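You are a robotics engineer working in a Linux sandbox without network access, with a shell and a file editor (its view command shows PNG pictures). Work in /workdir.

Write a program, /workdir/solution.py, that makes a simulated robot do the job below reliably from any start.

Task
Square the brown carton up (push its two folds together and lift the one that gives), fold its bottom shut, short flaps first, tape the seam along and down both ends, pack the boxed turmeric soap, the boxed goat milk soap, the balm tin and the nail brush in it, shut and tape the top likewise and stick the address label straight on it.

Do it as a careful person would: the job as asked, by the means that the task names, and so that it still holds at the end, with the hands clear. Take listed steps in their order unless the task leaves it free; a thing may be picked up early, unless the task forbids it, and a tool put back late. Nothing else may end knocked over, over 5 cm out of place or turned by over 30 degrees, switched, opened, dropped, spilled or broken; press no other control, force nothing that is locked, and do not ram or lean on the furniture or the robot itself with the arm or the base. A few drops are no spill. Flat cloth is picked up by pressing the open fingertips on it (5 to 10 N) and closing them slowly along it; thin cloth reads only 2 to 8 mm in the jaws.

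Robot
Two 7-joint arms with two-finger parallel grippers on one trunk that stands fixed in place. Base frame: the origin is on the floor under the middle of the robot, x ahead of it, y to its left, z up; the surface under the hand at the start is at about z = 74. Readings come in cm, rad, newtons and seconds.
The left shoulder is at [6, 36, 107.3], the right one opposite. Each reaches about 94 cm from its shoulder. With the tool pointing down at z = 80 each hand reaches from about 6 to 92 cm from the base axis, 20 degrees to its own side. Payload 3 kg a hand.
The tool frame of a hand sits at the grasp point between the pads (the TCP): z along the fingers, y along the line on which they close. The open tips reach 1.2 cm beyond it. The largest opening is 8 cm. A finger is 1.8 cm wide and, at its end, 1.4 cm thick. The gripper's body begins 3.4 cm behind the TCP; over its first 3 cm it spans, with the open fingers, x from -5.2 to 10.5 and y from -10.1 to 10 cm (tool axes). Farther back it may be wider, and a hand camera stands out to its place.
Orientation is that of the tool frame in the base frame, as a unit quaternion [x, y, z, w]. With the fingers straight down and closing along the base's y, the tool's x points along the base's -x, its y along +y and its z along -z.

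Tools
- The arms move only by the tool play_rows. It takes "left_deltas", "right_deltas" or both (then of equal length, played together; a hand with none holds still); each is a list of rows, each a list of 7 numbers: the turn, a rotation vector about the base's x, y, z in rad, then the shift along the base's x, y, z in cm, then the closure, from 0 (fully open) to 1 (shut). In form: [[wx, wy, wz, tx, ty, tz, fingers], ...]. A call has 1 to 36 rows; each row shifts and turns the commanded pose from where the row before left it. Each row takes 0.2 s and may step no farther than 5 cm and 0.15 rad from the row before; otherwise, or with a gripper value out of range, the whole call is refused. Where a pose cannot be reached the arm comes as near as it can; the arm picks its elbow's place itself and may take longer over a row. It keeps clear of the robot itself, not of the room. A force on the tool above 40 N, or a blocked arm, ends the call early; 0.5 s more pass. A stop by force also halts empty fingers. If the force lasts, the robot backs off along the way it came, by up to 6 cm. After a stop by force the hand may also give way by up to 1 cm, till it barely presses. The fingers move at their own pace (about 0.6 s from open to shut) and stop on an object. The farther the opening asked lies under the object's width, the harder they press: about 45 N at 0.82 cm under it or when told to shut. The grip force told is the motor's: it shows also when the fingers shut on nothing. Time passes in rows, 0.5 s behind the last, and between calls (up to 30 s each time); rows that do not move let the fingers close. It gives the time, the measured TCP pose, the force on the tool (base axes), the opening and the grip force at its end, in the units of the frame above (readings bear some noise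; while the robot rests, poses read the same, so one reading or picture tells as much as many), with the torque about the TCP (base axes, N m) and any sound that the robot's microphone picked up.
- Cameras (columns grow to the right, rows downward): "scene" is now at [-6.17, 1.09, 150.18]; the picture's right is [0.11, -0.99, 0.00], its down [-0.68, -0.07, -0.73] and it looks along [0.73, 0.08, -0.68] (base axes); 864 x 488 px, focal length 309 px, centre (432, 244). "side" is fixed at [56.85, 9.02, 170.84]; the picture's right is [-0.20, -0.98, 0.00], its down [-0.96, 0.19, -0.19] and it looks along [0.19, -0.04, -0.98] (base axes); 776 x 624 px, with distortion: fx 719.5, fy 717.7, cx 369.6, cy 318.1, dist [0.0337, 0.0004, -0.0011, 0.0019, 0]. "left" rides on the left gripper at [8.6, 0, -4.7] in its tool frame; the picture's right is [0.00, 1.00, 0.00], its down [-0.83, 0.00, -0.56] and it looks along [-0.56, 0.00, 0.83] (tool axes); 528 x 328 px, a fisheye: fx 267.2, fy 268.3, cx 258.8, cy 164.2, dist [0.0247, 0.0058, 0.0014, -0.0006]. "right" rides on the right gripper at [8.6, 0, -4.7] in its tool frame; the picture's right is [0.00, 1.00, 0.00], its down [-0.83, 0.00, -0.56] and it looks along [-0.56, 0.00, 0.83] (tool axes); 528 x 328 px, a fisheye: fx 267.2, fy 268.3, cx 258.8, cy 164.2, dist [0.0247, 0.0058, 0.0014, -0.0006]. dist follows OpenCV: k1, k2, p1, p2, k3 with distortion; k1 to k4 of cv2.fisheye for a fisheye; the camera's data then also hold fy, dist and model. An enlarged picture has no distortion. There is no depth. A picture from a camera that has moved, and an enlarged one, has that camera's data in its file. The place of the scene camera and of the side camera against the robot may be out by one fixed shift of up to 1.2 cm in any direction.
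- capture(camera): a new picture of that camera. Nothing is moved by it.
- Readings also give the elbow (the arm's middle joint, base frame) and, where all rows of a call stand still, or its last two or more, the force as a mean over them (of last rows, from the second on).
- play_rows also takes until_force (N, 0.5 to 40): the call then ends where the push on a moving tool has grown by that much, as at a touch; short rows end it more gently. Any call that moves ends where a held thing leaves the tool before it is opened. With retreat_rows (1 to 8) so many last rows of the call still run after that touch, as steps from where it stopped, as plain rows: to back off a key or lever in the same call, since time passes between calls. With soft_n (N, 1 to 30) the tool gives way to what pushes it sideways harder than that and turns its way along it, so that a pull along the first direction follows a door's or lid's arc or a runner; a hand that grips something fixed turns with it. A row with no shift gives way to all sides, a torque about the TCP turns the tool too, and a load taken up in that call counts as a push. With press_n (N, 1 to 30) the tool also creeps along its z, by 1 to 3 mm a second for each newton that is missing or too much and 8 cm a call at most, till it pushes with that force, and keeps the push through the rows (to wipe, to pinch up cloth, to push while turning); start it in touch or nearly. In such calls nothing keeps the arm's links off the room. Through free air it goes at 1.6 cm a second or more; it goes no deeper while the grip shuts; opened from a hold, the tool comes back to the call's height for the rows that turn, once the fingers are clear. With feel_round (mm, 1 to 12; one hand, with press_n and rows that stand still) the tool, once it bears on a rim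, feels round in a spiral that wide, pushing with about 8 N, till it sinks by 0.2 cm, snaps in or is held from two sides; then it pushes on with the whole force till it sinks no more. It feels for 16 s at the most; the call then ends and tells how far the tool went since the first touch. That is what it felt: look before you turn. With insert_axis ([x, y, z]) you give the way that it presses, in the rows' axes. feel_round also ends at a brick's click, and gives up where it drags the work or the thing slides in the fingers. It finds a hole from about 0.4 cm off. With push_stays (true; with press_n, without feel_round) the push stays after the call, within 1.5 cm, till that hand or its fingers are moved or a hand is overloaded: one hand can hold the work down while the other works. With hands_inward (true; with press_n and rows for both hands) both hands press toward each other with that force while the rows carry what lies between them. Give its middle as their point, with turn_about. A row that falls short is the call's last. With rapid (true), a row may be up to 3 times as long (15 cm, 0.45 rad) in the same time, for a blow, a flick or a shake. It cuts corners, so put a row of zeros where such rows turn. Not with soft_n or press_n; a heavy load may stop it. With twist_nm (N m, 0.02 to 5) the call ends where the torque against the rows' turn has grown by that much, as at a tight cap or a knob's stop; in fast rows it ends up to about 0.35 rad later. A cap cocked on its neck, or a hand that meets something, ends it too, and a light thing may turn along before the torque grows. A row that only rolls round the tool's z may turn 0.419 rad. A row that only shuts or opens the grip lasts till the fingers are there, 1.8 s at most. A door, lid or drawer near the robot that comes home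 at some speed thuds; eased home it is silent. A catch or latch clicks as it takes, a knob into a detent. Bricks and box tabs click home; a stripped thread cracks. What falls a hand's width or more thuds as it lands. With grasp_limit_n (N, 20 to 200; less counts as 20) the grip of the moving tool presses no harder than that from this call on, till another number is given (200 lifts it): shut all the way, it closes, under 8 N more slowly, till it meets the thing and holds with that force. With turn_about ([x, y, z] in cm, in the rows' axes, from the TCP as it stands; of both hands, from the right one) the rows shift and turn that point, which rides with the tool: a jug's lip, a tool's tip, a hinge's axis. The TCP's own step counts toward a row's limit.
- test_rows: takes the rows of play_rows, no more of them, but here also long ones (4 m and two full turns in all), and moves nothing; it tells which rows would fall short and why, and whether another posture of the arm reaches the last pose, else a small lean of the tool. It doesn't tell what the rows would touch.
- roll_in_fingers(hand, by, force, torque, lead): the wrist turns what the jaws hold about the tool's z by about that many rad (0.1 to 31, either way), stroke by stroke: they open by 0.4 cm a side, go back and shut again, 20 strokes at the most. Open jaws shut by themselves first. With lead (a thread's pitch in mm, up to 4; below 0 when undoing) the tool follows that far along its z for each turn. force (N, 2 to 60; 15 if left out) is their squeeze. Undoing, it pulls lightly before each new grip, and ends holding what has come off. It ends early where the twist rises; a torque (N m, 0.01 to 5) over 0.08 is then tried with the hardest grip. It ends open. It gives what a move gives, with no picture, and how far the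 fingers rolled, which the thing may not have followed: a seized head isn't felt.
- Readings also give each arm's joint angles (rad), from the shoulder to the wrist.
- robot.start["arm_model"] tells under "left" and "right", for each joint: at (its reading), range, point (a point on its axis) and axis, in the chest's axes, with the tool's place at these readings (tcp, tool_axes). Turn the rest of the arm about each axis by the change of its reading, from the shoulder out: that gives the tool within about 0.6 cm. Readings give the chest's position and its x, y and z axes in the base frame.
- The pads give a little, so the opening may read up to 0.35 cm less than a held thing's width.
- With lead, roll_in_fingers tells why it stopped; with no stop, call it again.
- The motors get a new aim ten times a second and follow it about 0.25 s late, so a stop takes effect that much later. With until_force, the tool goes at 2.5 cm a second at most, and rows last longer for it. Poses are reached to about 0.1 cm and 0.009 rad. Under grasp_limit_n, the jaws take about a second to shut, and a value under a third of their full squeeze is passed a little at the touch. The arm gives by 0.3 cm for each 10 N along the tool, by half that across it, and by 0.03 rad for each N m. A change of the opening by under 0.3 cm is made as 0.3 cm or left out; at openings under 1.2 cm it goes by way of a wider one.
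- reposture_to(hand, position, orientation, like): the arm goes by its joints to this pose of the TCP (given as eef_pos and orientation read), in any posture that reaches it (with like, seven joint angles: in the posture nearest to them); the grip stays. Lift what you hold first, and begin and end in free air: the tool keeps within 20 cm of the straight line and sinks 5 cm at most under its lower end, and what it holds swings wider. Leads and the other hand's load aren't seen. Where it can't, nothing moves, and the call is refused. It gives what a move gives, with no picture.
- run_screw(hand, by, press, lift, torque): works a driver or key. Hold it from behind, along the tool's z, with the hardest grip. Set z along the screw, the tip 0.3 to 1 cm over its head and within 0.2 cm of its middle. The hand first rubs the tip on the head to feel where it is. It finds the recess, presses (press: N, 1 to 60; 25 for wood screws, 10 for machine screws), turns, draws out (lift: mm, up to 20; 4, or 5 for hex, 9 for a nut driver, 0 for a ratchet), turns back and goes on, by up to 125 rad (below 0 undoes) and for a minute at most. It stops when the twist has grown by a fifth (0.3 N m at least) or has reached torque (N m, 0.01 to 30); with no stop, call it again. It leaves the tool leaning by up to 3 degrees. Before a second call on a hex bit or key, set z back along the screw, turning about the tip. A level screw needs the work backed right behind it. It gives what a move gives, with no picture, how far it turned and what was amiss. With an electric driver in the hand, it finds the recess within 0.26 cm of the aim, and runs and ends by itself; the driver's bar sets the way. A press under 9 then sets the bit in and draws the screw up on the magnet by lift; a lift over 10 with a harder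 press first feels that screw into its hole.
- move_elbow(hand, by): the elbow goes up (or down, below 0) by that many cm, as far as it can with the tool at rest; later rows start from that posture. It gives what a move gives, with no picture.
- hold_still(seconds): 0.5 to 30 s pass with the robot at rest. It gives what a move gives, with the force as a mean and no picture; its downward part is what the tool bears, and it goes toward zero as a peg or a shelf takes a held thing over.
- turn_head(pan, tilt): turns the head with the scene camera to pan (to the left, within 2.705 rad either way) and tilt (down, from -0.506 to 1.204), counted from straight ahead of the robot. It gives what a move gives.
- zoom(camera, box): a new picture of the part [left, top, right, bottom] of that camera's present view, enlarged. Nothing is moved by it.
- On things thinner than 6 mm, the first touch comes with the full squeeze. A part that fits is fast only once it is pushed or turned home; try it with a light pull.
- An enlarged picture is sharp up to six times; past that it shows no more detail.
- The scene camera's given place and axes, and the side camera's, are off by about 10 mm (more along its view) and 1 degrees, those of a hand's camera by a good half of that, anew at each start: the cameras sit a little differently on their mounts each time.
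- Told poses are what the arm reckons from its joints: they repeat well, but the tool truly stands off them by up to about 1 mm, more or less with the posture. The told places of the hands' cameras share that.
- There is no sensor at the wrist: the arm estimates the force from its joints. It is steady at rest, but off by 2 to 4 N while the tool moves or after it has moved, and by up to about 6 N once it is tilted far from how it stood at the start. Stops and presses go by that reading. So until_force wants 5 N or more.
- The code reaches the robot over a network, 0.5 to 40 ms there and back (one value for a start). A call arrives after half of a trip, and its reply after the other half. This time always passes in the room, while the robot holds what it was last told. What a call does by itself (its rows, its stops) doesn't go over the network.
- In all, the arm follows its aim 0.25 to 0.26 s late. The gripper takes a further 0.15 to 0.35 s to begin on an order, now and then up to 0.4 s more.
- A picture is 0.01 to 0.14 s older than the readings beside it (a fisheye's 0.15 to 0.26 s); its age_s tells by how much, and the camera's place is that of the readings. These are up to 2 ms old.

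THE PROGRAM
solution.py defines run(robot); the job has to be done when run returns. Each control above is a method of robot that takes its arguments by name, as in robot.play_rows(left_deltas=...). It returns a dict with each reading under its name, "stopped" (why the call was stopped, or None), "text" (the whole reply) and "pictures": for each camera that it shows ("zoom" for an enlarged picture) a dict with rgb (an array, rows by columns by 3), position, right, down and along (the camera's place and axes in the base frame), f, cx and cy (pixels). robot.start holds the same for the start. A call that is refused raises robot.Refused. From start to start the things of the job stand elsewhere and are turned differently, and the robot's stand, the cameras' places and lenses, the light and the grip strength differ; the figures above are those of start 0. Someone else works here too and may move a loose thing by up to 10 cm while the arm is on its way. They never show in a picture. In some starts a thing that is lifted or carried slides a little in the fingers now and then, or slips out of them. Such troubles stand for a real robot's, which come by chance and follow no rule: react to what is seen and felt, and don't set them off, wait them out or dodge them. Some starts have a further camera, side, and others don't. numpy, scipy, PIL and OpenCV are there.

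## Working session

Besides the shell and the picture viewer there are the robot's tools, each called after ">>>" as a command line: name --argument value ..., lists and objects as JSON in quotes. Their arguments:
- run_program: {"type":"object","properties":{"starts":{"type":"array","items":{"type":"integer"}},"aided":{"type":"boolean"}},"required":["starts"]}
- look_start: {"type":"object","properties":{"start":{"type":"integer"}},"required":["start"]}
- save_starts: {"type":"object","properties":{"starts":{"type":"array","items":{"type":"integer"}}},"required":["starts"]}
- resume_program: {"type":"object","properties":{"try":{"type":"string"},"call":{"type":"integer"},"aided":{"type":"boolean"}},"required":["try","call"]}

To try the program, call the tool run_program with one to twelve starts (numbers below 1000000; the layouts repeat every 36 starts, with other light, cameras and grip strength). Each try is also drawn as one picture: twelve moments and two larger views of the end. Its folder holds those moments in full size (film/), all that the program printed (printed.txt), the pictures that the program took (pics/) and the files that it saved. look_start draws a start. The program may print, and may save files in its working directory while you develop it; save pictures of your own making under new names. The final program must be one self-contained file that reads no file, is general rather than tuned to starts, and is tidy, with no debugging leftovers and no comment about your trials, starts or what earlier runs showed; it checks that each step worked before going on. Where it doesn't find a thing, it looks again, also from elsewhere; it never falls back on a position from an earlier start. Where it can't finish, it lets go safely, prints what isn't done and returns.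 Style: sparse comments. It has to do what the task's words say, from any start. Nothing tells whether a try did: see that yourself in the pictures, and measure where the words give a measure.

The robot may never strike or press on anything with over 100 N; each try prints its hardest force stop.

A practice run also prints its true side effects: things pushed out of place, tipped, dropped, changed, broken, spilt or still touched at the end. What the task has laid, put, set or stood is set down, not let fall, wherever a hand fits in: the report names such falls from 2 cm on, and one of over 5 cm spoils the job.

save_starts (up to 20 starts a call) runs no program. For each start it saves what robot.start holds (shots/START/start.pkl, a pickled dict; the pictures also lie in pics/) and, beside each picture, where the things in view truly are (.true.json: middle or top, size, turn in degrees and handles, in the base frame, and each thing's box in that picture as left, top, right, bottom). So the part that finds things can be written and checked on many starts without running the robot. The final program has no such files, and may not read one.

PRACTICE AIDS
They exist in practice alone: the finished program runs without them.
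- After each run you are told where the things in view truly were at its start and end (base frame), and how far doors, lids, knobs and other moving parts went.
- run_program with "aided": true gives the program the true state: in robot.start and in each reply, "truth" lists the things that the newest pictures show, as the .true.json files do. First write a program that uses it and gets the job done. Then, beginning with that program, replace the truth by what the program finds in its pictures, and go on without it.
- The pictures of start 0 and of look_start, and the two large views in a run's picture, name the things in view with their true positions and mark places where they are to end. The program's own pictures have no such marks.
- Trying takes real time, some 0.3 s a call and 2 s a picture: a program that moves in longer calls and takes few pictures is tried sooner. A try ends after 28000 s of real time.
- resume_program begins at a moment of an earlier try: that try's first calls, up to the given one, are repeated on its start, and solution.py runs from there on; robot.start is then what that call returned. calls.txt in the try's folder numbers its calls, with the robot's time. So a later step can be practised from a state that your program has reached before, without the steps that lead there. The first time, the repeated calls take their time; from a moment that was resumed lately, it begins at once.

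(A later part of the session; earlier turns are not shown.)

```bash
cd /workdir; cat src/e_job.py
```

```text
# ---------------------------------------------------------------- the job

SEEN = 0.6
ASIDE = 3.75
YAW, ROLLING_YAW = -18, -8
PARKED = {h: (vec(54, 36 * SIDE[h], 104), tilted(-X), 0) for h in HANDS}
PACKING = (('turmeric soap', -2.5, 74.7, 25), ('goat milk soap', -2.5, 77.3, 22), ('balm tin', 4.5, 74.9, 15), ('nail brush', -2.2, 79.8, 15))
LEVEL_POSTURE = [0.78, 0.6, 0.06, 2.48, -2.31, 1.66, 0.4]


class Job:
    def __init__(self, robot):
        self.arms = Arms(robot)
        self.mats, self.goods, self.taken, self.lost, self.packed = {}, {}, {}, {}, set()
        self.strip_laid = False
        self.edge = self.place = self.lying = self.box = self.feeder = self.label = self.slip = self.views = None

    def attempt(self, step):
        """Does a step; after a mishap it lets go, looks at the carton again and takes the step up anew."""
        for tries in range(5):
            try:
                if tries and self.box:
                    self.find_box()
                elif tries and self.lying is not None and self.lying[3] > 12:
                    self.view_end(self.lying[3], 90, 55, 25)
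                if self.box and not self.label:
                    self.centre_box()
                return step()
            except (Failed, self.arms.robot.Refused) as error:
                trouble = error
                self.let_go()
        raise Failed(trouble)

    def let_go(self):
        """Frees both hands, raises them and puts back what they have taken."""
        arms = self.arms
        arms.resync()
        top = self.box.top()[2] if self.box else TABLE + 10
        for h in sorted(HANDS, key=lambda h: h not in self.taken):
            with contextlib.suppress(Failed):
                p, R, closure = arms.pose[h]
                if h not in self.taken:
                    arms.release(h, closure if self.label == 'held' else min(closure, 0.6))
                    arms.go_towards(**{h: (p - 5 * R[:, 2],)}, speed=1)
                arms.rise(top + (24 if h in self.taken else 17), h)
        for h in list(self.taken):
            with contextlib.suppress(Failed):
                self.put_back(h)

    # ---- looking

    def search(self, what, stations, locate):
        """Looks from one station after the other till the thing is made out."""
        for station in stations:
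            self.arms.go_towards(**station)
            self.views = self.arms.look(*station)
            found, share = locate(self.views)
            if share > SEEN:
                return found
        raise Failed(f'the {what} cannot be seen')

    def search_with(self, h, what, middle, yaw, locate):
        stations = [{h: viewing(middle + shift * X, heading(SIDE[h] * (yaw + turn)), tilt, distance)}
                    for shift, turn, tilt, distance in ((0, 0, 22, 27), (-3, -35, 10, 36), (3, 20, 15, 38))]
        return self.search(what, stations, lambda views: locate(views, middle, 20))

    def find_lying(self, *angles):
        middle = at_height(self.lying, TABLE + 1) - 6 * Y + 8 * sin(angles[0]) * (Y + Z)
        stations = [{h: viewing(middle + 8 * SIDE[h] * Y, heading(yaw * SIDE[h]), 10, distance)[:2] + (1,) for h in HANDS}
                    for yaw, distance in ((110, 34), (85, 38), (135, 38))]
        self.lying = self.search('carton', stations, lambda views: locate_lying(views, self.lying[:3], angles))
        return self.lying

    def find_box(self, expected=(None,) * 4):
        """Renews the standing carton's place. Each flap stands at its expected angle or still as it did."""
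        box = self.box
        hands = ('right',) if self.label == 'held' else [h for h in HANDS if h not in self.taken]
        options = [[old] if new is None else [new, old] for new, old in zip(expected, box.x[4:])]
        guesses = [np.r_[box.x[:4], flaps] for flaps in itertools.product(*options)]
        middle = at_height(box.middle, max(box.height, UPRIGHT + 3))
        stations = [{h: viewing(middle, rot(Z, turn * SIDE[h]) @ box.v * SIDE[h], 0, distance)[:2] + (1,) for h in hands}
                    for turn, distance in ((0, 31), (20, 36), (-20, 36))]
        self.box = Carton(self.search('carton', stations, lambda views: locate_standing(views, guesses, box.height)), box.height)
        if np.linalg.norm(self.box.middle - box.middle) > 3:
            raise Failed('the carton does not stay in its place')
        return self.box

    def view_end(self, *angles):
        middle = at_height(self.lying, TABLE + 7)
        stations = [{'left': viewing(middle, heading(yaw), tilt, distance)[:2] + (1,)}
                    for yaw, tilt, distance in ((100, 0, 36), (125, 0, 38), (70, 5, 38))]
        angles += (angles[0] - 15, angles[0] + 12)
        self.lying = self.search('carton', stations, lambda views: locate_lying(views, self.lying[:3], angles))

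    def survey(self):
        """Measures how each hand camera sits, from views of the mat on its side, and finds the table's edge."""
        arms, views = self.arms, {h: [] for h in HANDS}
        for h, size in MATS.items():
            def locate(seen):
                views[h] += seen
                return spot(seen, 'green', rectangle(*size), [MAT], vec(70, 32 * SIDE[h]), 18, gap=1.2)
            stations = [{h: (vec(x, y * SIDE[h], z), tilted(-X, 10), 0)} for x, y, z in ((56, 30, 106), (62, 24, 110), (52, 38, 110))]
            self.mats[h] = self.search('mat', stations, locate)
        for yaw, tilt, distance, forward, outward in ((265, 5, 33, 0, 0), (180, 25, 26, 0, -13), (95, 5, 33, 0, -2),
                                                      (95, 20, 25, -11, 0), (30, 25, 30, 0, 0), (150, 20, 24, 0, 0)):
            arms.go_towards(**{h: viewing(at_height(self.mats[h], MAT) + vec(forward, outward * SIDE[h], 0),
                                          heading(yaw * SIDE[h]), tilt, distance) for h in HANDS}, speed=4)
            for h, view in zip(HANDS, arms.look(*HANDS)):
                views[h].append(view)
        for h, size in MATS.items():
            self.mats[h], share = fit(lambda x: [slab(x, *size, TABLE, MAT)], self.mats[h], (2, 2, 8), views[h], 'green',
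                                      (20, 14, 9, 5, 3, 3), arms.eyes[h])
            if share < 0.5:
                raise Failed('the views of the mat do not agree')
        self.edge = table_edge(views['left'] + views['right'])
        self.place = vec(self.edge + 12.5, -4.2, 0)
        self.lying = vec(self.edge + 16, (self.mats['left'][1] + self.mats['right'][1]) / 2 + 5, 0, 0)

    # ---- squaring up

    def slide_to_edge(self):
        """Drags the flat carton between the mats, its near flaps beyond the table's edge."""
        arms, mat = self.arms, self.mats['left']
        x, slope = self.edge + 9.1, np.tan(np.radians(wrap(mat[2], 90)))
        goal = vec(x, mat[1] - 12 * np.hypot(1, slope) + (x - mat[0]) * slope - 4 * abs(slope) - 14, 0, 0)

        def tips(pose, up):
            a, p = heading(pose[2] + 90), at_height(pose, TABLE + up)
            return {'left': (p + 5 * a + 2 * Z, tilted(a), 1), 'right': (p - 15 * a + 2.45 * Z, tilted(-a), 1)}

        for _ in range(5):
            pose = self.find_lying(2)
            if (np.abs(pose - goal)[:3] < (0.8, 0.8, 3)).all() or pose[3] > 12:
                return
            arms.go(**tips(pose, 8))
            seen, share = fit(lying_solids, pose, (2, 2, 6, 1), arms.look(*HANDS), 'brown')
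            if share > 0.5 and np.linalg.norm(seen[:2] - pose[:2]) < 1.5:
                arms.go(**tips(pose, 0.7), speed=1.5)
                arms.go(**tips(pose, -0.9), speed=0.4)
                arms.go(**tips(goal, -0.9), speed=0.7, turn=0.04)
                self.lying = goal
            arms.rise(TABLE + 8)
        raise Failed('the flat carton does not slide to the edge')

    def open_folds(self):
        """Pushes the two folds together and lifts the right one, which gives."""
        arms = self.arms
        for squeeze in (1.3, 1.5, 1.7, 1.7):
            self.slide_to_edge()
            middle, c, a = at_height(self.lying, TABLE), heading(self.lying[2]), heading(self.lying[2] + 90)

            def left(push, up=0):
                R = rot(c, -8) @ tilted(a)
                return middle + (11 - push) * a + (0.28 + up) * Z - R @ vec(-0.9, 0, TIP), R, 0.4

            def right(push, up=0, lean=8):
                R = rot(c, lean) @ tilted(-a)
                return middle - (26 - push) * a + (0.82 + up) * Z - R @ vec(-0.9, 0, TIP), R, 0.4

            def arc(angle, push=0):
                return right(SHORT * (1 - cos(angle)) + push, SHORT * sin(angle) - 0.12)

            if self.lying[3] < 12:
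                arms.go([left(-0.9, 3), left(-0.9, 0.5), left(-0.9)], [right(-1, up, -8) for up in (3, 0.3, -0.2)], speed=2)
                arms.go(left(-0.6), right(-0.6), speed=1)
                arms.go([left(0.4), left(0.5), left(squeeze)], [right(0.4), right(0.5, 1.5), right(squeeze, 1.5)], speed=0.3)
                arms.go(left(squeeze - 1), arc(8, 0.45), speed=0.5)
                arms.go(right=[arc(angle, (52 - angle) / 100) for angle in range(12, 53, 4)], speed=1.1)
                arms.wait(6)
                arms.go(right=[arc(angle) for angle in range(48, 19, -4)] + [arc(18, -2)], speed=1.1)
                arms.go(left(-0.7, 2), right(-2.3, 8), speed=1.5)
                arms.rise(TABLE + 18)
            if self.find_lying(22, 35, 10, 2)[3] > 12:
                return
        raise Failed('the carton does not open')

    def square(self):
        """Bends the walls past the right angle, by a near flap, till they rest square."""
        arms, peak = self.arms, 135
        arms.reposture('right', vec(self.edge - 7, self.lying[1] - 16, TABLE + 20), frame(X, heading(-90) * cos(60) + Z * sin(60)), LEVEL_POSTURE)
        for _ in range(6):
            middle, c, a = at_height(self.lying, TABLE), heading(self.lying[2]), heading(self.lying[2] + 90)
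            angle = self.lying[3]
            if abs(angle - 90) < 1.8:
                return

            def pinch(angle, back=0, aside=0, closure=1):
                wall, out = Z * sin(angle) - a * cos(angle), a * sin(angle) + Z * cos(angle)
                p = middle + (aside - LONG / 2) * a + CARD * Z + 4 * wall - CARD / 2 * out - (11.2 + back) * c
                return p, frame(c, wall), closure

            p, R, _ = pinch(angle, 5)
            arms.go(PARKED['left'], [(at_height(p, max(p[2], TABLE + 10)), R, 0.65), (p,)])
            arms.go(right=pinch(angle, closure=0.65), speed=1)
            arms.grip('right', 1)
            held = arms.opening('right') > 0.08
            if held:
                if angle > 70:
                    peak = min(peak + 1.4 * (90 - angle), 150) if angle < 90 else 90 - 40 - 1.4 * (angle - 90)
                arms.go(right=[pinch(x) for x in np.linspace(angle, peak, int(abs(peak - angle) / 6) + 2)], turn=0.12)
                arms.wait(12)
                arms.go(right=[pinch(x) for x in np.linspace(peak, 90, 8)] + [pinch(90, 0, -3 * (angle < 70))], speed=1, turn=0.1)
                self.lying = self.lying - np.r_[3 * (angle < 70) * a[:2], 0, 0]
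            p, R, _ = arms.pose['right']
            arms.release('right', 0.6)
            arms.go(right=(p - 5 * c,))
            self.view_end(90 if held else angle)
        raise Failed('the carton does not stay square')

    def stand_up(self):
        """Takes the uppermost near flap and sets the sleeve on its far end."""
        if self.box:
            return
        arms = self.arms
        goal = at_height(self.place, BOTTOM_UP - 0.1)
        for _ in range(3):
            middle, c, a = at_height(self.lying, TABLE), heading(self.lying[2]), heading(self.lying[2] + 90)
            shear = -SHORT * cos(self.lying[3]) * a
            p, R, centre = middle + shear - 11 * c + 15.5 * Z, frame(c, -a), middle + shear / 2 + 7.85 * Z
            arms.go(PARKED['left'], (p - 4.5 * c, R, 0.5))
            arms.go(right=(p,), speed=1.2)
            arms.grip('right', 1)

            def carry(place, share):
                turned = rot(Z, (YAW - 90 - self.lying[2]) * share ** 2) @ rot(a, 90 * share)
                return place + turned @ (p - centre), turned @ R

            if arms.opening('right') > 0.08:
                arms.go(right=carry(centre + 3 * Z, 0), speed=1)
            if arms.opening('right') > 0.08:
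                break
            arms.release('right', 0.4)
            arms.go(right=(arms.pose['right'][0] - 5 * c,))
            self.view_end(90)
        else:
            raise Failed('the carton cannot be lifted')
        path = [carry(centre + (goal - centre) * s + (3 + 5 * np.sin(np.pi * s)) * Z, s) for s in np.linspace(0, 1, 13)[1:]]
        arms.go(right=path, speed=2, turn=0.14)
        self.box = Carton([*goal[:2], YAW, 180 - self.lying[3], 0, 0, 0, 0], BOTTOM_UP)
        arms.go(right=[carry(goal + up * Z, 1) for up in (1.2, 0.1)], speed=0.7)
        arms.release('right', 0.5)
        arms.rise(BOTTOM_UP + 19)
        self.find_box()

    def centre_box(self):
        """Shifts the carton, if need be, to where both hands reach all round it."""
        arms = self.arms
        for _ in range(3):
            box = self.box
            goal = Carton([*self.place[:2], YAW, *box.x[3:]], box.height)
            if np.linalg.norm(box.middle - goal.middle) < 2.5 and abs(box.x[2] - YAW) < 5:
                return
            along, lift = (0, 0.8) if box.height == BOTTOM_UP else (-4.5, 0)

            def beside(carton, half, up=0, slope=9):
                return clasping(carton.top(along, 0, up - 1.8), carton.x[2], half, 0, slope)

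            arms.raise_elbow()
            arms.go(**beside(box, 18, 16, 40))
            arms.raise_elbow()
            arms.go(**both([beside(box, 15.5, 3), beside(box, 9.2)]), speed=2)
            arms.go(**both([beside(box, 7.55), beside(box, 7.55, lift)]), speed=0.3)
            arms.go(**beside(goal, 7.55, lift), speed=0.7, turn=0.03)
            self.box = goal
            arms.go(**both([beside(goal, 7.55), beside(goal, 9.2)]), speed=0.4)
            arms.go(**both([beside(goal, 15.5, 3), beside(goal, 18, 16, 40)]))
            self.find_box()
        raise Failed('the carton cannot be shifted')

    # ---- flaps

    def over_short_flaps(self, inward, up):
        """Each hand's outer fingertip at a short flap, from its hinge: the left hand's near, the right hand's far."""
        box, poses = self.box, {}
        for h, lean in (('left', 18), ('right', 0)):
            n = SIDE[h] * box.u
            turned = rot(np.cross(Z, n), -lean)
            tip = box.top(0, 0, up - 0.55) + (inward - 11.2) * n
            poses[h] = tip + turned @ (TIP * Z - 4 * n), turned @ tilted(SIDE[h] * box.v), 0
        return poses

    def outside_long_flaps(self, angle, reach, slope=38, gap=1.35):
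        """Both hands' fingertips beside the long flaps when these are folded in by an angle."""
        box, poses = self.box, {}
        for h in HANDS:
            out = SIDE[h] * box.v
            R = frame(-out * cos(slope) - Z * sin(slope), out * sin(slope) - Z * cos(slope))
            tip = box.top(-2, 0, reach * cos(angle) + gap * sin(angle) - 0.2) + (7.67 - reach * sin(angle) + gap * cos(angle)) * out
            poses[h] = tip - 0.3 * R[:, 2], R, 0.4
        return poses

    def circle_round(self, *poses):
        """Takes both hands between the carton's sides and its ends without their meeting."""
        box, arms = self.box, self.arms
        wide = {h: (box.top(-9 * SIDE[h], 13 * SIDE[h], 14), tilted(SIDE[h] * box.v)) for h in HANDS}
        arms.go(**both([wide, *poses]))

    def draw_in(self, side):
        """Tips the far (1) or near (-1) short flap inward, with a fingertip on its edge."""
        arms, box = self.arms, self.box

        def on_edge(angle, reach=7.25):
            return box.top(side * (11.2 - 7.5 * sin(angle)), 0, reach * cos(angle) - 0.55 + TIP), tilted(-box.v), 1

        start = box.short_flaps[int(side < 0)]
        p, R, _ = on_edge(start)
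        arms.go((box.top(-8, 22, 16),), [(at_height(p, box.height + 17), R, 1), on_edge(start, 9)])
        arms.go(right=[on_edge(angle) for angle in (*np.linspace(start, 30, 7), 40, 50, 60, 68)], speed=0.6)
        arms.wait(1)
        arms.rise(box.height + 17)
        self.find_box((38, None)[::side] + (None, None))

    def crease_short_flaps(self):
        """Presses both flaps well past the level, so that they spring back to it."""
        arms, over = self.arms, self.over_short_flaps
        self.circle_round(over(1.6, 10))
        arms.go(**over(1.6, 7.5))
        path = ((1.7, 5.4), (2.7, 4.4), (2.8, 2), (2.6, 0), (2.2, -2), (1.6, -3.8))
        arms.go(**both([over(*point) for point in path]), speed=0.6)
        arms.wait(4)
        arms.go(**both([over(2.2, -1), over(2.2, 10)]), speed=1.5)
        self.circle_round()
        self.box.short_flaps[:] = 85
        self.find_box()

    def fold_short_flaps(self):
        for _ in range(8):
            far, near = self.box.short_flaps
            if min(far, near) > 55:
                return
            if min(far, near) < 22:
                self.draw_in(-1 if near < 22 else 1)
            else:
                self.crease_short_flaps()
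        raise Failed('the short flaps do not fold')

    def fold_long_flaps(self):
        arms, beside = self.arms, self.outside_long_flaps
        for _ in range(3):
            arms.raise_elbow()
            if min(self.box.long_flaps) < -15:
                arms.go(**beside(0, 12, 80, 9.5))
                arms.raise_elbow()
                arms.go(**beside(0, 2.5, 80, 9.5), speed=2)
                arms.go(**both([beside(0, 2.8, 80, 6), beside(0, 4.5, 70, 3.4), beside(0, 5.5, 50, 1.9), beside(0, 5.5)]), speed=0.6)
            else:
                arms.go(**beside(0, 11, gap=10))
                arms.raise_elbow()
                arms.go(**beside(0, 5.5, gap=2.5))
            path = ((15, 5.5), (30, 5.2), (50, 4.5), (70, 4), (80, 3.6), (94, 3.6))
            arms.go(**both([beside(*point) for point in path]), speed=0.5)
            arms.wait(4)
            arms.go(**both([beside(60, 4.5), beside(30, 5, gap=3), beside(20, 7, gap=8)]), speed=1.5)
            if min(self.find_box((None, None, 50, 50)).long_flaps) > 35:
                return
        raise Failed('the long flaps do not fold')

    def spread_flaps(self):
        """Bends the upper flaps outward, to make room for a hand."""
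        arms, box = self.arms, self.box
        self.circle_round(self.over_short_flaps(3, 11))
        arms.go(**self.over_short_flaps(2.6, 6.2), speed=2)
        arms.go(**both([self.over_short_flaps(1.4, 6.2), self.over_short_flaps(-1.6, 5)]), speed=0.6)
        arms.wait(2)
        arms.go(**both([self.over_short_flaps(1.4, 6.2), self.over_short_flaps(2.6, 12)]), speed=1.5)
        self.circle_round()

        def inside(angle, reach, gap):
            poses = self.outside_long_flaps(-angle, reach, 85, -gap)
            return {h: (p + 2 * box.u - 0.2 * R[:, 2], R, 0.6) for h, (p, R, _) in poses.items()}

        for _ in range(3):
            arms.go(**both([inside(0, 12, 2.2), inside(0, 6.3, 2.2)]), speed=2)
            path = [inside(angle, 6, 1.1) for angle in (5, 20, 40, 60)] + [inside(angle, 5.6, 1) for angle in (80, 100)]
            arms.go(**both(path), speed=0.7)
            arms.wait(4)
            arms.go(**both([inside(70, 5.6, 1.5), inside(45, 6, 2), inside(20, 14, 2)]), speed=1.2)
            box = self.find_box((None, None, -55, -55))
            if max(box.long_flaps) < -40:
                return
        raise Failed('the long flaps do not stay open')

    def roll_over(self):
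        """Clasps the carton between both hands and rolls it onto its bottom in two quarter turns."""
        arms, box = self.arms, self.box
        middle, yaw = box.middle, box.x[2]
        arms.raise_elbow()
        arms.go(**clasping(middle + 10 * Z, yaw, 15, 20))
        arms.raise_elbow()
        for begin, pitch, offset, aside in ((0, 48, 0, -1.3), (90, 62, 2.4, 0)):
            middle = middle - offset * heading(yaw)
            corners = np.array([(along, up + offset) for along in (-11.35, 11.35) for up in (5, -12.4)])
            arms.go(**clasping(middle, yaw, 9.2, pitch))
            arms.go(**clasping(middle, yaw, 7.55, pitch), speed=0.3)
            path = []
            for share in np.linspace(0, 1, 10):
                lowest = (corners @ vec(-sin(begin + 90 * share), cos(begin + 90 * share))).min()
                place = at_height(middle + (self.place + aside * Y - middle) * share, TABLE - lowest + 1.5)
                path.append(clasping(place, yaw + (ROLLING_YAW - yaw) * share, 7.55, pitch - 90 * share))
            arms.go(**both(path), speed=1.2, turn=0.1)
            middle, yaw = place - 1.5 * Z, ROLLING_YAW
            if begin:
                self.box = Carton([*middle[:2], yaw, 180 - box.x[3], 0, 0, 0, 0], UPRIGHT)
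            arms.go(**both([clasping(middle, yaw, half, pitch - 90) for half in (7.55, 9.2)]), speed=0.4)
        arms.go(**both([clasping(middle + 5 * Z, yaw, 12, -15), clasping(middle + 20 * Z, yaw, 18, 0, 40)]))

    def turn_over(self):
        if self.box.height == BOTTOM_UP:
            self.roll_over()
        unturned = Carton([*self.find_box().x[:4], 90, 90, 90, 90], BOTTOM_UP)
        redder, _ = tape_contrast(self.views, unturned, np.arange(-10, 11), 0)
        if np.sum(redder > 0.25) > 2:
            self.box = unturned
            raise Failed('the carton does not turn over')
```

```bash
cd /workdir; cat dev/mk.sh dev/dbg.py dev/rec.py dev/g.sh dev/sum.sh; diff dev/src_c12/f_job.py src/f_job.py; ls runs | tail -30
```

```text
#!/bin/bash
# usage: mk.sh files... [@try call]
cd /workdir; F=(); LOG=None; N=0
while [ $# -gt 0 ]; do case $1 in @*) LOG="'/workdir/runs/${1:1}/log.pkl'"; N=$2; shift;; *) F+=($1);; esac; shift; done
cat "${F[@]}" dev/rec.py > solution.py; echo "run=_wrap(run,$LOG,$N)" >> solution.py; python3 -m py_compile solution.py; rm -rf __pycache__
import sys as _sys
np.set_printoptions(precision=2, suppress=True, linewidth=220)
_D=open('dbg.txt','w'); _T={}
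def dbg(*a):
    r=_REC[0]; _print(f'[{r._k if r else 0}]',*a,file=_D,flush=True)
def _where():
    f=_sys._getframe(2); o=[]
    while f and len(o)<1:
        if 'self' in f.f_locals and isinstance(f.f_locals['self'],Job) and f.f_code.co_name not in ('search','search_with','<lambda>'): o.append(f'{f.f_code.co_name}:{f.f_lineno}')
        f=f.f_back
    return ' '.join(o)
def _carton():
    T={k[13:]:t for k,t in _T.items() if 'carton' in k}; s=''
    P={k:np.array(T[k]['centre']) for k in ('','back wall','left wall','right wall') if k in T}
    for a,b in (('left wall','right wall'),('','back wall')):
        if a in P and b in P: s+=f'mid {(P[a]+P[b])/2} '; break
    if '' in T: s+=f"front {T['']['centre']} yaw {T['']['yaw']} tilt {T[''].get('tilt')} "
    elif 'inside' in T: s+=f"in {T['inside']['top']} yaw {T['inside']['yaw']} "
    w=[T[k]['now'] if k!='back wall' else 180-T[k]['now'] for k in ('left wall','right wall','back wall') if k in T]
    return s+(f'th {w[0]:.1f} ' if w else '')+' '.join(f"{k[0] if k[:2]!='ba' else 'k'}{k.split()[1][0].upper()}{t['now']:.0f}" for k,t in sorted(T.items()) if 'flap' in k)
def _true(key):
    if key=='carton': return _carton()
    return ' '.join(f"{t.get('centre')} yaw {t.get('yaw')} tilt {t.get('tilt')} {t.get('handles','')}" for k,t in _T.items() if key in k)
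def _hook():
    look,play=Arms.look,Arms.play
    def look2(self,*h):
        n=len(_SEEN); v=look(self,*h); _T.clear()
        for r in _SEEN[n:]: _T.update({t['name']:t for t in r})
        return v
    def play2(self,steps,options):
        try: return play(self,steps,options)
        finally: note(self,steps)
    def note(self,steps):
        r=self.reply
        ex=[l for l in r['text'].split('\n') if not l.startswith(('t:','left_','right_','chest','head','left joints allow','right joints allow','stops so'))]
        dbg('  go',_where(),f"t{r['t']}",*[f"{h[0]} {np.array(r[h+'_eef_pos'])} F{np.round(r[h+'_force']).astype(int)} w{r[h+'_width']}"+(f" e{r['left_elbow'][1]:.0f}" if h=='left' else f" M{np.round(r['right_ft_torque'],1)}" if any(k in _where() for k in ('lay_','meet','roll','_gun','tape_wall')) else '') for h in HANDS if h in steps[0]],*(['>>']+ex if ex else []))
    Arms.look,Arms.play=look2,play2
    for name,key in (('locate_lying','carton'),('locate_standing','carton'),('locate_gun','tape gun'),('locate_label','address'),('locate_good',None)):
        def mk(f,name,key):
            def g(*a,**k):
                x,q=f(*a,**k); dbg('SEE',_where(),name[7:],x,'%.2f'%q,'| TRUE',_true(key or a[0])); return x,q
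            return g
        globals()[name]=mk(globals()[name],name,key)
_fit=fit
def fit(*a,**k):
    x,q=_fit(*a,**k)
    if isinstance(_sys._getframe(1).f_locals.get('self'),Job): dbg('FIT',(lambda:_where())(),x,'%.2f'%q)
    return x,q
def _more():
    def mk(name,key):
        f=globals()[name]
        def g(views,p,R):
            x,q=f(views,p,R); t=_T.get(key)
            dbg('SEE',name[7:],x,'%.2f'%q,*(['| TRUE',R.T@(np.array(t.get('handles',[t['centre']])[0])-p),R.T@(np.array(t['centre'])-p),t.get('yaw'),t.get('tilt')] if t else [])); return x,q
        globals()[name]=g
    mk('locate_held_gun','red tape gun'); mk('locate_held_label','address label')
    tp=taped
    def tp2(views,box,along,down):
        r=tp(views,box,along,down); dbg('TAPED',np.mean(along),r); return r
    globals()['taped']=tp2
    at,lg=Job.attempt,Job.let_go
    def at2(self,step):
        at(self,step); dbg('DONE',step.__name__,self.arms.reply['t'])
    def lg2(self):
        import traceback; e=_sys.exc_info(); dbg('MISHAP',e[1],[f'{f.name}:{f.lineno}' for f in traceback.extract_tb(e[2])][1:4],self.arms.reply.get('stopped')); lg(self)
    Job.attempt,Job.let_go=at2,lg2
_more()
_SEEN=[]
_hook()
import pickle as _pk, os as _os
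class _Rec:
    """dev only: logs replies; on a resume, replays the logged ones first"""
    def __init__(s,robot,log=None,n=0):
        s._r=robot; s.Refused=robot.Refused; s._old=[]; s._n=n; s._k=0; s._f=open('log.pkl','wb'); s.start=robot.start; s._warned=False
        if log:
            f=open(log,'rb')
            while True:
                try: s._old.append(_pk.load(f))
                except EOFError: break
            s.start=s._old.pop(0)
        _pk.dump(s.start,s._f)
    @property
    def replaying(s): return s._k<s._n
    def __getattr__(s,name):
        def call(**kw):
            if s._k<s._n:
                nm,okw,r=s._old.pop(0)
                assert nm==name,('replay differs',s._k+1,nm,name)
                if not s._warned and not _same(okw,kw): _print('!! replay args differ at call',s._k+1,name); s._warned=True
            else:
                try: r=getattr(s._r,name)(**kw)
                except s.Refused as e: r=('refused',str(e))
            s._k+=1
            if name=='capture' and '_SEEN' in globals(): _SEEN.append(r.get('truth') or [])
            _pk.dump((name,kw,r),s._f); s._f.flush()
            if isinstance(r,tuple): raise s.Refused(r[1])
            return r
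        return call
def _same(a,b):
    if set(a)!=set(b): return False
    for k in a:
        try:
            if np.shape(a[k])!=np.shape(b[k]) or not np.allclose(a[k],b[k],atol=2e-2): return False
        except TypeError:
            if a[k]!=b[k]: return False
    return True
_print=print
_REC=[None]
def print(*a,**k):
    r=_REC[0]
    if r is not None and r.replaying: return
    _print(f'[{r._k if r else 0}]',*a,**k,flush=True)
def _wrap(fn,log,n):
    def run(robot):
        _REC[0]=_Rec(robot,log,n); fn(_REC[0])
    return run
#!/bin/bash
# g.sh RUN A B [WIDTH]
awk -F'[][]' -v a=$2 -v b=$3 '($2>=a && $2<=b)' /workdir/runs/$1/dbg.txt | sed -e 's/  */ /g; s/\[ /[/g; s/ go / /; s/ t[0-9.]* / /' | cut -c1-${4:-150}
#!/bin/bash
# sum.sh RUNPREFIX : one-line state and mishaps per try
for d in /workdir/runs/$1*; do echo "== $(basename $d): $(grep DONE $d/dbg.txt | tail -1) | $(tail -1 $d/printed.txt | cut -c1-90)"; grep -E "MISHAP|False|leant|thud|left the" $d/dbg.txt | sed -e 's/  */ /g; s/ go / /; s/(the readings.*//' | cut -c1-${2:-210} | head -${3:-8}; done
26c26,27
<             arms.go(**{h: [(at_height(p, 99), R if h == 'left' else sideways(R)), (p + 10 * Z,)]}, speed=2.5)
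---
>             above = at_height(p, np.clip(arms.pose[h][0][2], p[2] + 10, 99))
>             arms.go(**{h: [(above, R if h == 'left' else sideways(R)), (p + 10 * Z,)]}, speed=2.5)
45c46
<                 way_up = [(p + up * Z, sideways(R, lean)) for up, lean in ((0.4, 0), (1.8, 20), (2.9, 40), (10, 40))]
---
>                 way_up = [(p + up * Z, sideways(R, lean)) for up, lean in ((0.4, 0), (1.8, 20), (2.9, 40), (8, 40))]
52c53
<         """Brings the gun upright beside the carton and sees how it sits in the fingers."""
---
>         """Carries the gun low to the carton's side, sets it upright and sees how it sits in the fingers."""
57,58c58,59
<             p, R = self.gun_at(15, 7, 90)
<             arms.go(right=[(vec(64, -36, 102),), (p - 16 * self.box.v, R)], speed=2.5)
---
>             low = TABLE + 5 - self.box.top()[2]
>             arms.go(right=[self.gun_at(15, low, 55, -17), self.gun_at(15, low, 90, -13.5)], speed=2)
68c69
<     def gun_at(self, along, up, slope):
---
>     def gun_at(self, along, up, slope, across=0):
72c73
<         return allowing_for(self.slip, box.top(along, 0, up) - 17.6 * nose + 3.45 * face, frame(box.v, -nose))
---
>         return allowing_for(self.slip, box.top(along, across, up) - 17.6 * nose + 3.45 * face, frame(box.v, -nose))
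79,80c80,81
<             twists.append(-side * arms.torque('right') @ self.box.v)
<             if twists[-1] - min(twists) > 0.4:
---
>             twists.append(side * (0.05 * arms.force('right') @ self.box.u - arms.torque('right') @ self.box.v))
>             if twists[-1] - min(twists) > 0.48:
90c91
<             for depth in (0.45, 0.85, 1.25):
---
>             for run_up, depth, speed in ((0.1, 0.45, 0.5), (0.1, 0.85, 0.5), (0.1, 1.25, 0.5), (1, 1.25, 2.3)):
92c93
<                     arms.go(right=[self.gun_at(wall + side * gap, up, slope) for gap in (0.1, -depth)], speed=0.5)
---
>                     arms.go(right=[self.gun_at(wall + side * gap, up, slope) for gap in (run_up, -depth)], speed=speed)
118,119c119,120
<         arms.go(right=[gun(15.5, 5, 90), gun(15, -4.3, 102)], speed=1.5)
<         idle = arms.force('right')[2]
---
>         arms.go(right=gun(15, -4.3, 102), speed=1.5)
>         idle, snug = arms.force('right')[2], arms.opening('right')
120a122,123
>         # Jaws that were pried apart have let the gun slide down a little.
>         sag = np.clip(10 * (arms.opening('right') - snug), 0, 1.2)
122,123c125,126
<         arms.go(right=[gun(far + ahead, up, slope) for ahead, up, slope in corner], speed=0.4)
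<         for up in np.arange(1, -0.2, -0.15):
---
>         arms.go(right=[gun(far + ahead, up + sag, slope) for ahead, up, slope in corner], speed=0.4)
>         for up in np.arange(1 + sag, -0.2, -0.15):
143c146
<         arms.go(right=(vec(60, -36, 100), sideways(tilted(-X))), speed=2.5)
---
>         arms.go(right=(vec(64, -36, 88), sideways(tilted(-X))), speed=2.5)
086_start138
086_start139
086_start140
086_start56
087_start137
088_start137
089_start121
089_start124
089_start136
089_start138
089_start139
089_start140
090_start141
090_start142
090_start143
090_start144
090_start145
090_start146
090_start147
090_start148
090_start149
090_start150
090_start151
090_start152
091_start143
091_start145
091_start151
092_start143
093_start143
094_start145
```

```bash
cd /workdir; cat dev/off.py; sed -n 1,60p dev/kin.py; cat dev/gpath.py | head -60; df -h /workdir | tail -1
```

```text
import sys,glob,time; sys.path.insert(0,'/workdir/dev')
import cam
for f in sorted(glob.glob('/workdir/src/[a-d]_*.py')): exec(compile(open(f).read(),f,'exec'))
np.set_printoptions(precision=2, suppress=True, linewidth=170)
def load(name,want=None):
    L=cam.logs(name); eyes={}; V={'left':[],'right':[]}; T={t['name']:t for t in L[0].get('truth',[])}
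    last=L[0]
    for i,(nm,kw,r) in enumerate(L[1:],1):
        if isinstance(r,dict) and 'left_width' in r: last=r
        if nm=='capture' and kw['camera'] in V:
            h=kw['camera']; s=r['pictures'][h]
            if h not in eyes: eyes[h]=Eye(s)
            if want and not want(i): continue
            v=View(eyes[h],s,last[h+'_width']); v.n=i; v.h=h; v.reply=last; v.truth={t['name']:t for t in r.get('truth',[])}
            V[h].append(v)
            for k,t in v.truth.items(): T.setdefault(k,t)
    return V,eyes,T
def draw(v,solids=None,tone=None):
    im=v.rgb[:,:,::-1].astype(np.uint8).copy() if tone is None else cv2.cvtColor((v.tone(tone)*255).astype(np.uint8),cv2.COLOR_GRAY2BGR)
    im[~v.valid]=im[~v.valid]//2+np.array([90,0,0],np.uint8)
    if solids is not None:
        e,t,p,n=v.outline(solids)
        for q in p: cv2.circle(im,(int(round(q[0])),int(round(q[1]))),1,(255,0,255),-1)
    cv2.putText(im,f'{v.n}{v.h[0]}',(3,16),0,.6,(0,255,255),2)
    return im
def show(ims,cols=3,w=520,out='/workdir/dev/s.png'):
    ims=[cv2.resize(i,(w,int(i.shape[0]*w/i.shape[1])),interpolation=cv2.INTER_AREA) for i in ims]
    H=max(i.shape[0] for i in ims); S=np.zeros(((len(ims)+cols-1)//cols*H,cols*w,3),np.uint8)
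    for k,i in enumerate(ims): S[k//cols*H:k//cols*H+i.shape[0],k%cols*w:k%cols*w+w]=i
    cv2.imwrite(out,S)
SURVEY=sorted(x.split('/')[-1] for x in glob.glob('/workdir/runs/061_*'))
def calib(V,E):
    for h,size in (('left',(24,19)),('right',(33,19))):
        P,q=spot(V[h][:1],'green',rectangle(*size),[MAT],vec(70,32*SIDE[h]),14,gap=1.2)
        x,q2=fit(lambda x:[slab(x,*size,TABLE,MAT)],P,(2,2,8),V[h],'green',eye=E[h],reaches=(20,14,9,5,3,3))
        if q<.7 or q2<.7: print('calib',h,q,q2)
def ortho(v,o,yaw,rx,ry,k=25):
    a=np.arange(rx[0]*k,rx[1]*k)/k; b=np.arange(ry[1]*k,ry[0]*k,-1)/k
    P=o+a[None,:,None]*heading(yaw)+b[:,None,None]*heading(yaw+90)
    uv=v.project(P).astype(np.float32); im=cv2.remap(v.rgb[:,:,::-1].astype(np.uint8),uv[...,0],uv[...,1],cv2.INTER_CUBIC)
    st=2 if k>=12 else 5
    for i in range(int(np.ceil(rx[0]/st))*st,int(rx[1])+1,st):
        x=int((i-rx[0])*k); cv2.line(im,(x,0),(x,8),(255,255,0),1); cv2.putText(im,str(i),(x-6,20),0,.38,(0,255,255),1)
    for i in range(int(np.ceil(ry[0]/st))*st,int(ry[1])+1,st):
        y=int((ry[1]-i)*k); cv2.line(im,(0,y),(8,y),(255,255,0),1); cv2.putText(im,str(i),(10,y+4),0,.38,(0,255,255),1)
    return im
import numpy as np, pickle
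from scipy.spatial.transform import Rotation as Rot
def rv2m(v):
    t=np.sqrt(v@v)
    if t<1e-12: return np.eye(3)
    k=v/t; K=np.array([[0,-k[2],k[1]],[k[2],0,-k[0]],[-k[1],k[0],0]])
    return np.eye(3)+np.sin(t)*K+(1-np.cos(t))*K@K
def m2rv(R):
    v=np.array([R[2,1]-R[1,2],R[0,2]-R[2,0],R[1,0]-R[0,1]])/2; s=np.sqrt(v@v); c=(np.trace(R)-1)/2
    if s<1e-6: return v if c>0 else Rot.from_matrix(R).as_rotvec()
    return v/s*np.arctan2(s,c)
class Arm:
    def __init__(s,m,chest=(0,0,107.3)):
        s.at=np.array(m['at']); s.lim=np.array(m['range']); s.pt=np.array(m['point'])+chest
        s.ax=np.array(m['axis']); s.ax/=np.linalg.norm(s.ax,axis=1)[:,None]
        s.tcp=np.array(m['tcp'])+chest; s.R0=Rot.from_matrix(np.array(m['tool_axes']).T).as_matrix()
    def fk(s,q):
        R=np.eye(3); t=np.zeros(3); P=np.zeros((7,3)); Ax=np.zeros((7,3))
        for i in range(7):
            P[i]=R@s.pt[i]+t; Ax[i]=R@s.ax[i]
            Q=rv2m(s.ax[i]*(q[i]-s.at[i])); t=R@(s.pt[i]-Q@s.pt[i])+t; R=R@Q
        return R@s.tcp+t,R@s.R0,P,Ax
    def ik(s,p,R,q,n=60,null=0.0,pref=None):
        q=np.array(q,float); mid=s.lim.mean(1); half=(s.lim[:,1]-s.lim[:,0])/2
        for it in range(n):
            t,Q,P,Ax=s.fk(q)
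            e=np.r_[(p-t)/30,m2rv(R@Q.T)]
            J=np.vstack([np.cross(Ax,t-P).T/30,Ax.T])
            en=np.linalg.norm(e)
            if en<3e-4 and (null==0 or it>n*0.6): break
            Ji=J.T@np.linalg.inv(J@J.T+(1e-3+0.02*min(en,1)**2)*np.eye(6))
            dq=Ji@e
            if null and it<n*0.6:
                u=(q-mid)/half; g=-u**5*2 if pref is None else pref-q
                dq+=null*(g-Ji@(J@g))
            dq*=min(1,0.4/max(np.abs(dq).max(),1e-9))
            q=np.clip(q+dq,s.lim[:,0],s.lim[:,1])
        t,Q,P,Ax=s.fk(q)
        return q,np.linalg.norm(p-t)+30*np.linalg.norm(m2rv(R@Q.T))
    def margin(s,q):
        m=np.minimum(q-s.lim[:,0],s.lim[:,1]-q); m[3]=min(q[3]-0.467,s.lim[3,1]-q[3]); return m
def arms(st=None):
    if st is None: st=pickle.load(open('/workdir/shots/0/start.pkl','rb'))
    return {h:Arm(st['arm_model'][h]) for h in ('left','right')}
def follow(arm,q,poses,null=0.15,step=6):
    """walks poses [(p,R)], gives list of (q,err)"""
    out=[]; p0,R0=arm.fk(q)[:2]
    for p,R in [x[:2] for x in poses]:
        rv=m2rv(R@R0.T); n=int(max(np.linalg.norm(p-p0)/step,np.linalg.norm(rv)/0.25))+1; worst=0; mm=9
        for k in range(1,n+1):
            q,e=arm.ik(p0+(p-p0)*k/n,rv2m(rv*k/n)@R0,q,n=20,null=null); worst=max(worst,e); mm=min(mm,arm.margin(q).min())
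        out.append((q,worst,mm)); p0,R0=p,R
    return out
def report(arm,q,poses,tag=''):
    o=follow(arm,q,poses)
    for i,(q,e,m) in enumerate(o):
        P=arm.fk(q)[2]; print(tag,i,q.round(2),'err %.1f marg %.2f'%(e,m),'elb',P[3].round(0),'wr',P[5].round(0))
    return o[-1][0]
import sys,glob; sys.path.insert(0,'/workdir/dev')
for f in sorted(glob.glob('/workdir/src/[a-d]_*.py')): exec(compile(open(f).read(),f,'exec'))
import kin

np.set_printoptions(precision=1, suppress=True, linewidth=170)
G=np.array([(-a,b,z) for a,b in [(18.95,-4.8),(18.95,-2),(12,-4.8)]+[(7.1+5*cos(t),2.7+5*sin(t)) for t in range(0,360,30)] for z in (-2.9,2.9)]+[(11.75,y,z) for y in (-1,1) for z in (-1.3,1.3)])
def walk(poses,box,q=None,tag=''):
    A=kin.arms()['right']; q=np.array([0.1,0.6,0,1.9,0,0.6,0.1]) if q is None else q
    q,_=A.ik(*poses[0][:2],q,n=200,null=.1)
    for k,((p0,R0),(p1,R1)) in enumerate(zip(poses,poses[1:])):
        a0,a1=attitude('right',R0),attitude('right',R1); lo=99; lh=99; cl=99; ch=99; e=0; mm=9
        for s in np.linspace(0,1,15):
            p=p0+s*(p1-p0); R=axes('right',a0+s*(a1-a0)); g=p+G@R.T; hp=hand_points(p,R,.7)
            ob=[(box.x,22.7,15.7,box.top()[2]+3)]
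            lo=min(lo,g[:,2].min()); lh=min(lh,hp[:,2].min()); cl=min(cl,clearance(g,ob)); ch=min(ch,clearance(hp,ob))
            q,er=A.ik(p,R,q,n=25,null=.15); e=max(e,er); mm=min(mm,A.margin(q).min())
        print(tag,k,p1,'gun low %.1f hand low %.1f gun-box %.1f hand-box %.1f err %.1f marg %.2f'%(lo,lh,cl,ch,e,mm),np.round(q,1))
if __name__=='__main__':
  for H in (BOTTOM_UP,UPRIGHT):
    box=Carton([65.6,-4.2,-18,90,0,0,0,0],H)
    def gun(along,up,slope,across=0):
        nose, face = box.u * cos(slope) - Z * sin(slope), box.u * sin(slope) + Z * cos(slope)
        return box.top(along, across, up) - 17.6 * nose + 3.45 * face, frame(box.v, -nose)
    low=78.5-box.top()[2]
    for gx,gy,yaw in ((70,-39,10),(68,-35,0),(73,-43,20)):
        walk([(vec(gx,gy,84.4),sideways(tilted(-heading(yaw)))),gun(15,low,55,-17),gun(15,low,90,-13),gun(15,low,90),gun(15,-4.3,102)],box,tag='in')
    for s in (28,14,4):
        walk([gun(-9.5,1.1,61),gun(-12.8,.6,45),gun(-13.3,-1,s),gun(-12.2,-4.2,s),gun(-12.2,-4.2,55),gun(-16,-4.2,55),gun(-12,-2,55,-16),(vec(70,-39,87.4),sideways(tilted(-heading(10))))],box,q=np.array([0,.3,.2,1.9,1.6,1.2,1]),tag='near%d'%s)
/dev/vda        252G  3.6G   78G   5% /
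```

```bash
cd /workdir; ls runs/090_start145; cat runs/090_start145/printed.txt | head -20; head -c 1500 runs/090_start145/calls.txt; cat dev/cam.py
```

```text
calls.txt
film.png
printed.txt
solution.py
The carton is packed, taped and labelled.
1 1.6 s play_rows
2 2.6 s hold_still
3 2.7 s capture
4 5.1 s play_rows
5 6.1 s hold_still
6 6.2 s capture
7 8.0 s play_rows
8 9.7 s play_rows
9 10.8 s hold_still
10 10.8 s capture
11 10.9 s capture
12 12.7 s play_rows
13 14.7 s play_rows
14 15.4 s play_rows
15 16.4 s hold_still
16 16.5 s capture
17 16.5 s capture
18 18.5 s play_rows
19 20.0 s play_rows
20 21.0 s play_rows
21 22.0 s hold_still
22 22.1 s capture
23 22.1 s capture
24 23.3 s play_rows
25 24.2 s play_rows
26 25.2 s hold_still
27 25.2 s capture
28 25.3 s capture
29 26.9 s play_rows
30 28.4 s play_rows
31 29.2 s play_rows
32 30.3 s hold_still
33 30.3 s capture
34 30.3 s capture
35 31.7 s play_rows
36 33.0 s play_rows
37 34.4 s play_rows
38 35.7 s play_rows
39 36.8 s play_rows
40 37.9 s hold_still
41 37.9 s capture
42 38.0 s capture
43 39.9 s play_rows
44 40.8 s play_rows
45 41.8 s hold_still
46 41.9 s capture
47 41.9 s capture
48 43.8 s play_rows
49 44.8 s hold_still
50 44.9 s capture
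51 44.9 s capture
52 46.6 s play_rows
53 47.9 s play_rows
54 50.6 s play_rows
55 51.8 s play_rows
56 54.0 s play_rows
57 55.0 s hold_still
58 55.0 s capture
59 55.1 s capture
60 57.1 s play_rows
61 58.8 s play_rows
62 59.8 s play_rows
63 60.9 s play_rows
64 64.0 s play_rows
65 64.9 s play_rows
66 67.7 s play_rows
67 74.2 s hold_still
68 77.0 s play_rows
69 78.1 s play_rows
70 79.6 s play_rows
71 80.5 s play_rows
72 82.3 s play_rows
73 83.4 s play_rows
74 84.4 s hold_still
75 84.4 s capture
76 84.5 s capture
77 88.0 s reposture_to
78 89import numpy as np, cv2, json, pickle
def load(png):
    c=json.load(open(png[:-4]+'.json'))
    for k in ('position','right','down','along','dist'):
        if k in c: c[k]=np.array(c[k],float)
    c['rgb']=cv2.imread(png)[:,:,::-1].copy(); return c
def logs(name):
    f=open(f'/workdir/runs/{name}/log.pkl','rb'); L=[]
    while True:
        try: L.append(pickle.load(f))
        except EOFError: return L
def project(c,P):
    d=np.asarray(P,float)-c['position']; z=np.maximum(d@c['along'],1e-3); x=d@c['right']/z; y=d@c['down']/z
    if c.get('model')=='fisheye':
        r=np.maximum(np.hypot(x,y),1e-9); t=np.arctan(r); k=c['dist']; t2=t*t
        s=t*(1+t2*(k[0]+t2*(k[1]+t2*(k[2]+t2*k[3]))))/r; x,y=x*s,y*s
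    elif 'dist' in c:
        k=c['dist']; r2=x*x+y*y; s=1+r2*(k[0]+r2*(k[1]+r2*k[4]))
        x,y=x*s+2*k[2]*x*y+k[3]*(r2+2*x*x),y*s+k[2]*(r2+2*y*y)+2*k[3]*x*y
    return np.stack([c['cx']+c['f']*x,c['cy']+c.get('fy',c['f'])*y],-1)
def ray(c,u,v):
    d=c['along']+c['right']*(u-c['cx'])/c['f']+c['down']*(v-c['cy'])/c['f']; return d/np.linalg.norm(d)
def hit(c,u,v,z):
    d=ray(c,u,v); return c['position']+d*(z-c['position'][2])/d[2]
def ortho(c,o,e1,e2,r1,r2,k=20,grid=True):
    """picture right=e1, up=e2, ranges r1,r2 in cm about o"""
    a=np.arange(r1[0]*k,r1[1]*k)/k; b=np.arange(r2[1]*k,r2[0]*k,-1)/k
    P=np.asarray(o,float)+a[None,:,None]*np.asarray(e1,float)+b[:,None,None]*np.asarray(e2,float)
    uv=project(c,P).astype(np.float32); im=cv2.remap(c['rgb'][:,:,::-1].copy(),uv[...,0],uv[...,1],cv2.INTER_CUBIC)
    if grid:
        g=im.copy(); st=1 if k>=25 else 2 if k>=12 else 5
        for i in range(int(np.ceil(r1[0]/st))*st,int(r1[1])+1,st):
            x=int((i-r1[0])*k); cv2.line(g,(x,0),(x,im.shape[0]),(255,255,0),1)
        for i in range(int(np.ceil(r2[0]/st))*st,int(r2[1])+1,st):
            y=int((r2[1]-i)*k); cv2.line(g,(0,y),(im.shape[1],y),(255,255,0),1)
        im=cv2.addWeighted(im,.75,g,.25,0)
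        for i in range(int(np.ceil(r1[0]/st))*st,int(r1[1])+1,st): cv2.putText(im,str(i),(int((i-r1[0])*k)-6,12),0,.38,(0,255,255),1)
        for i in range(int(np.ceil(r2[0]/st))*st,int(r2[1])+1,st): cv2.putText(im,str(i),(1,int((r2[1]-i)*k)+4),0,.38,(0,255,255),1)
    return im
```

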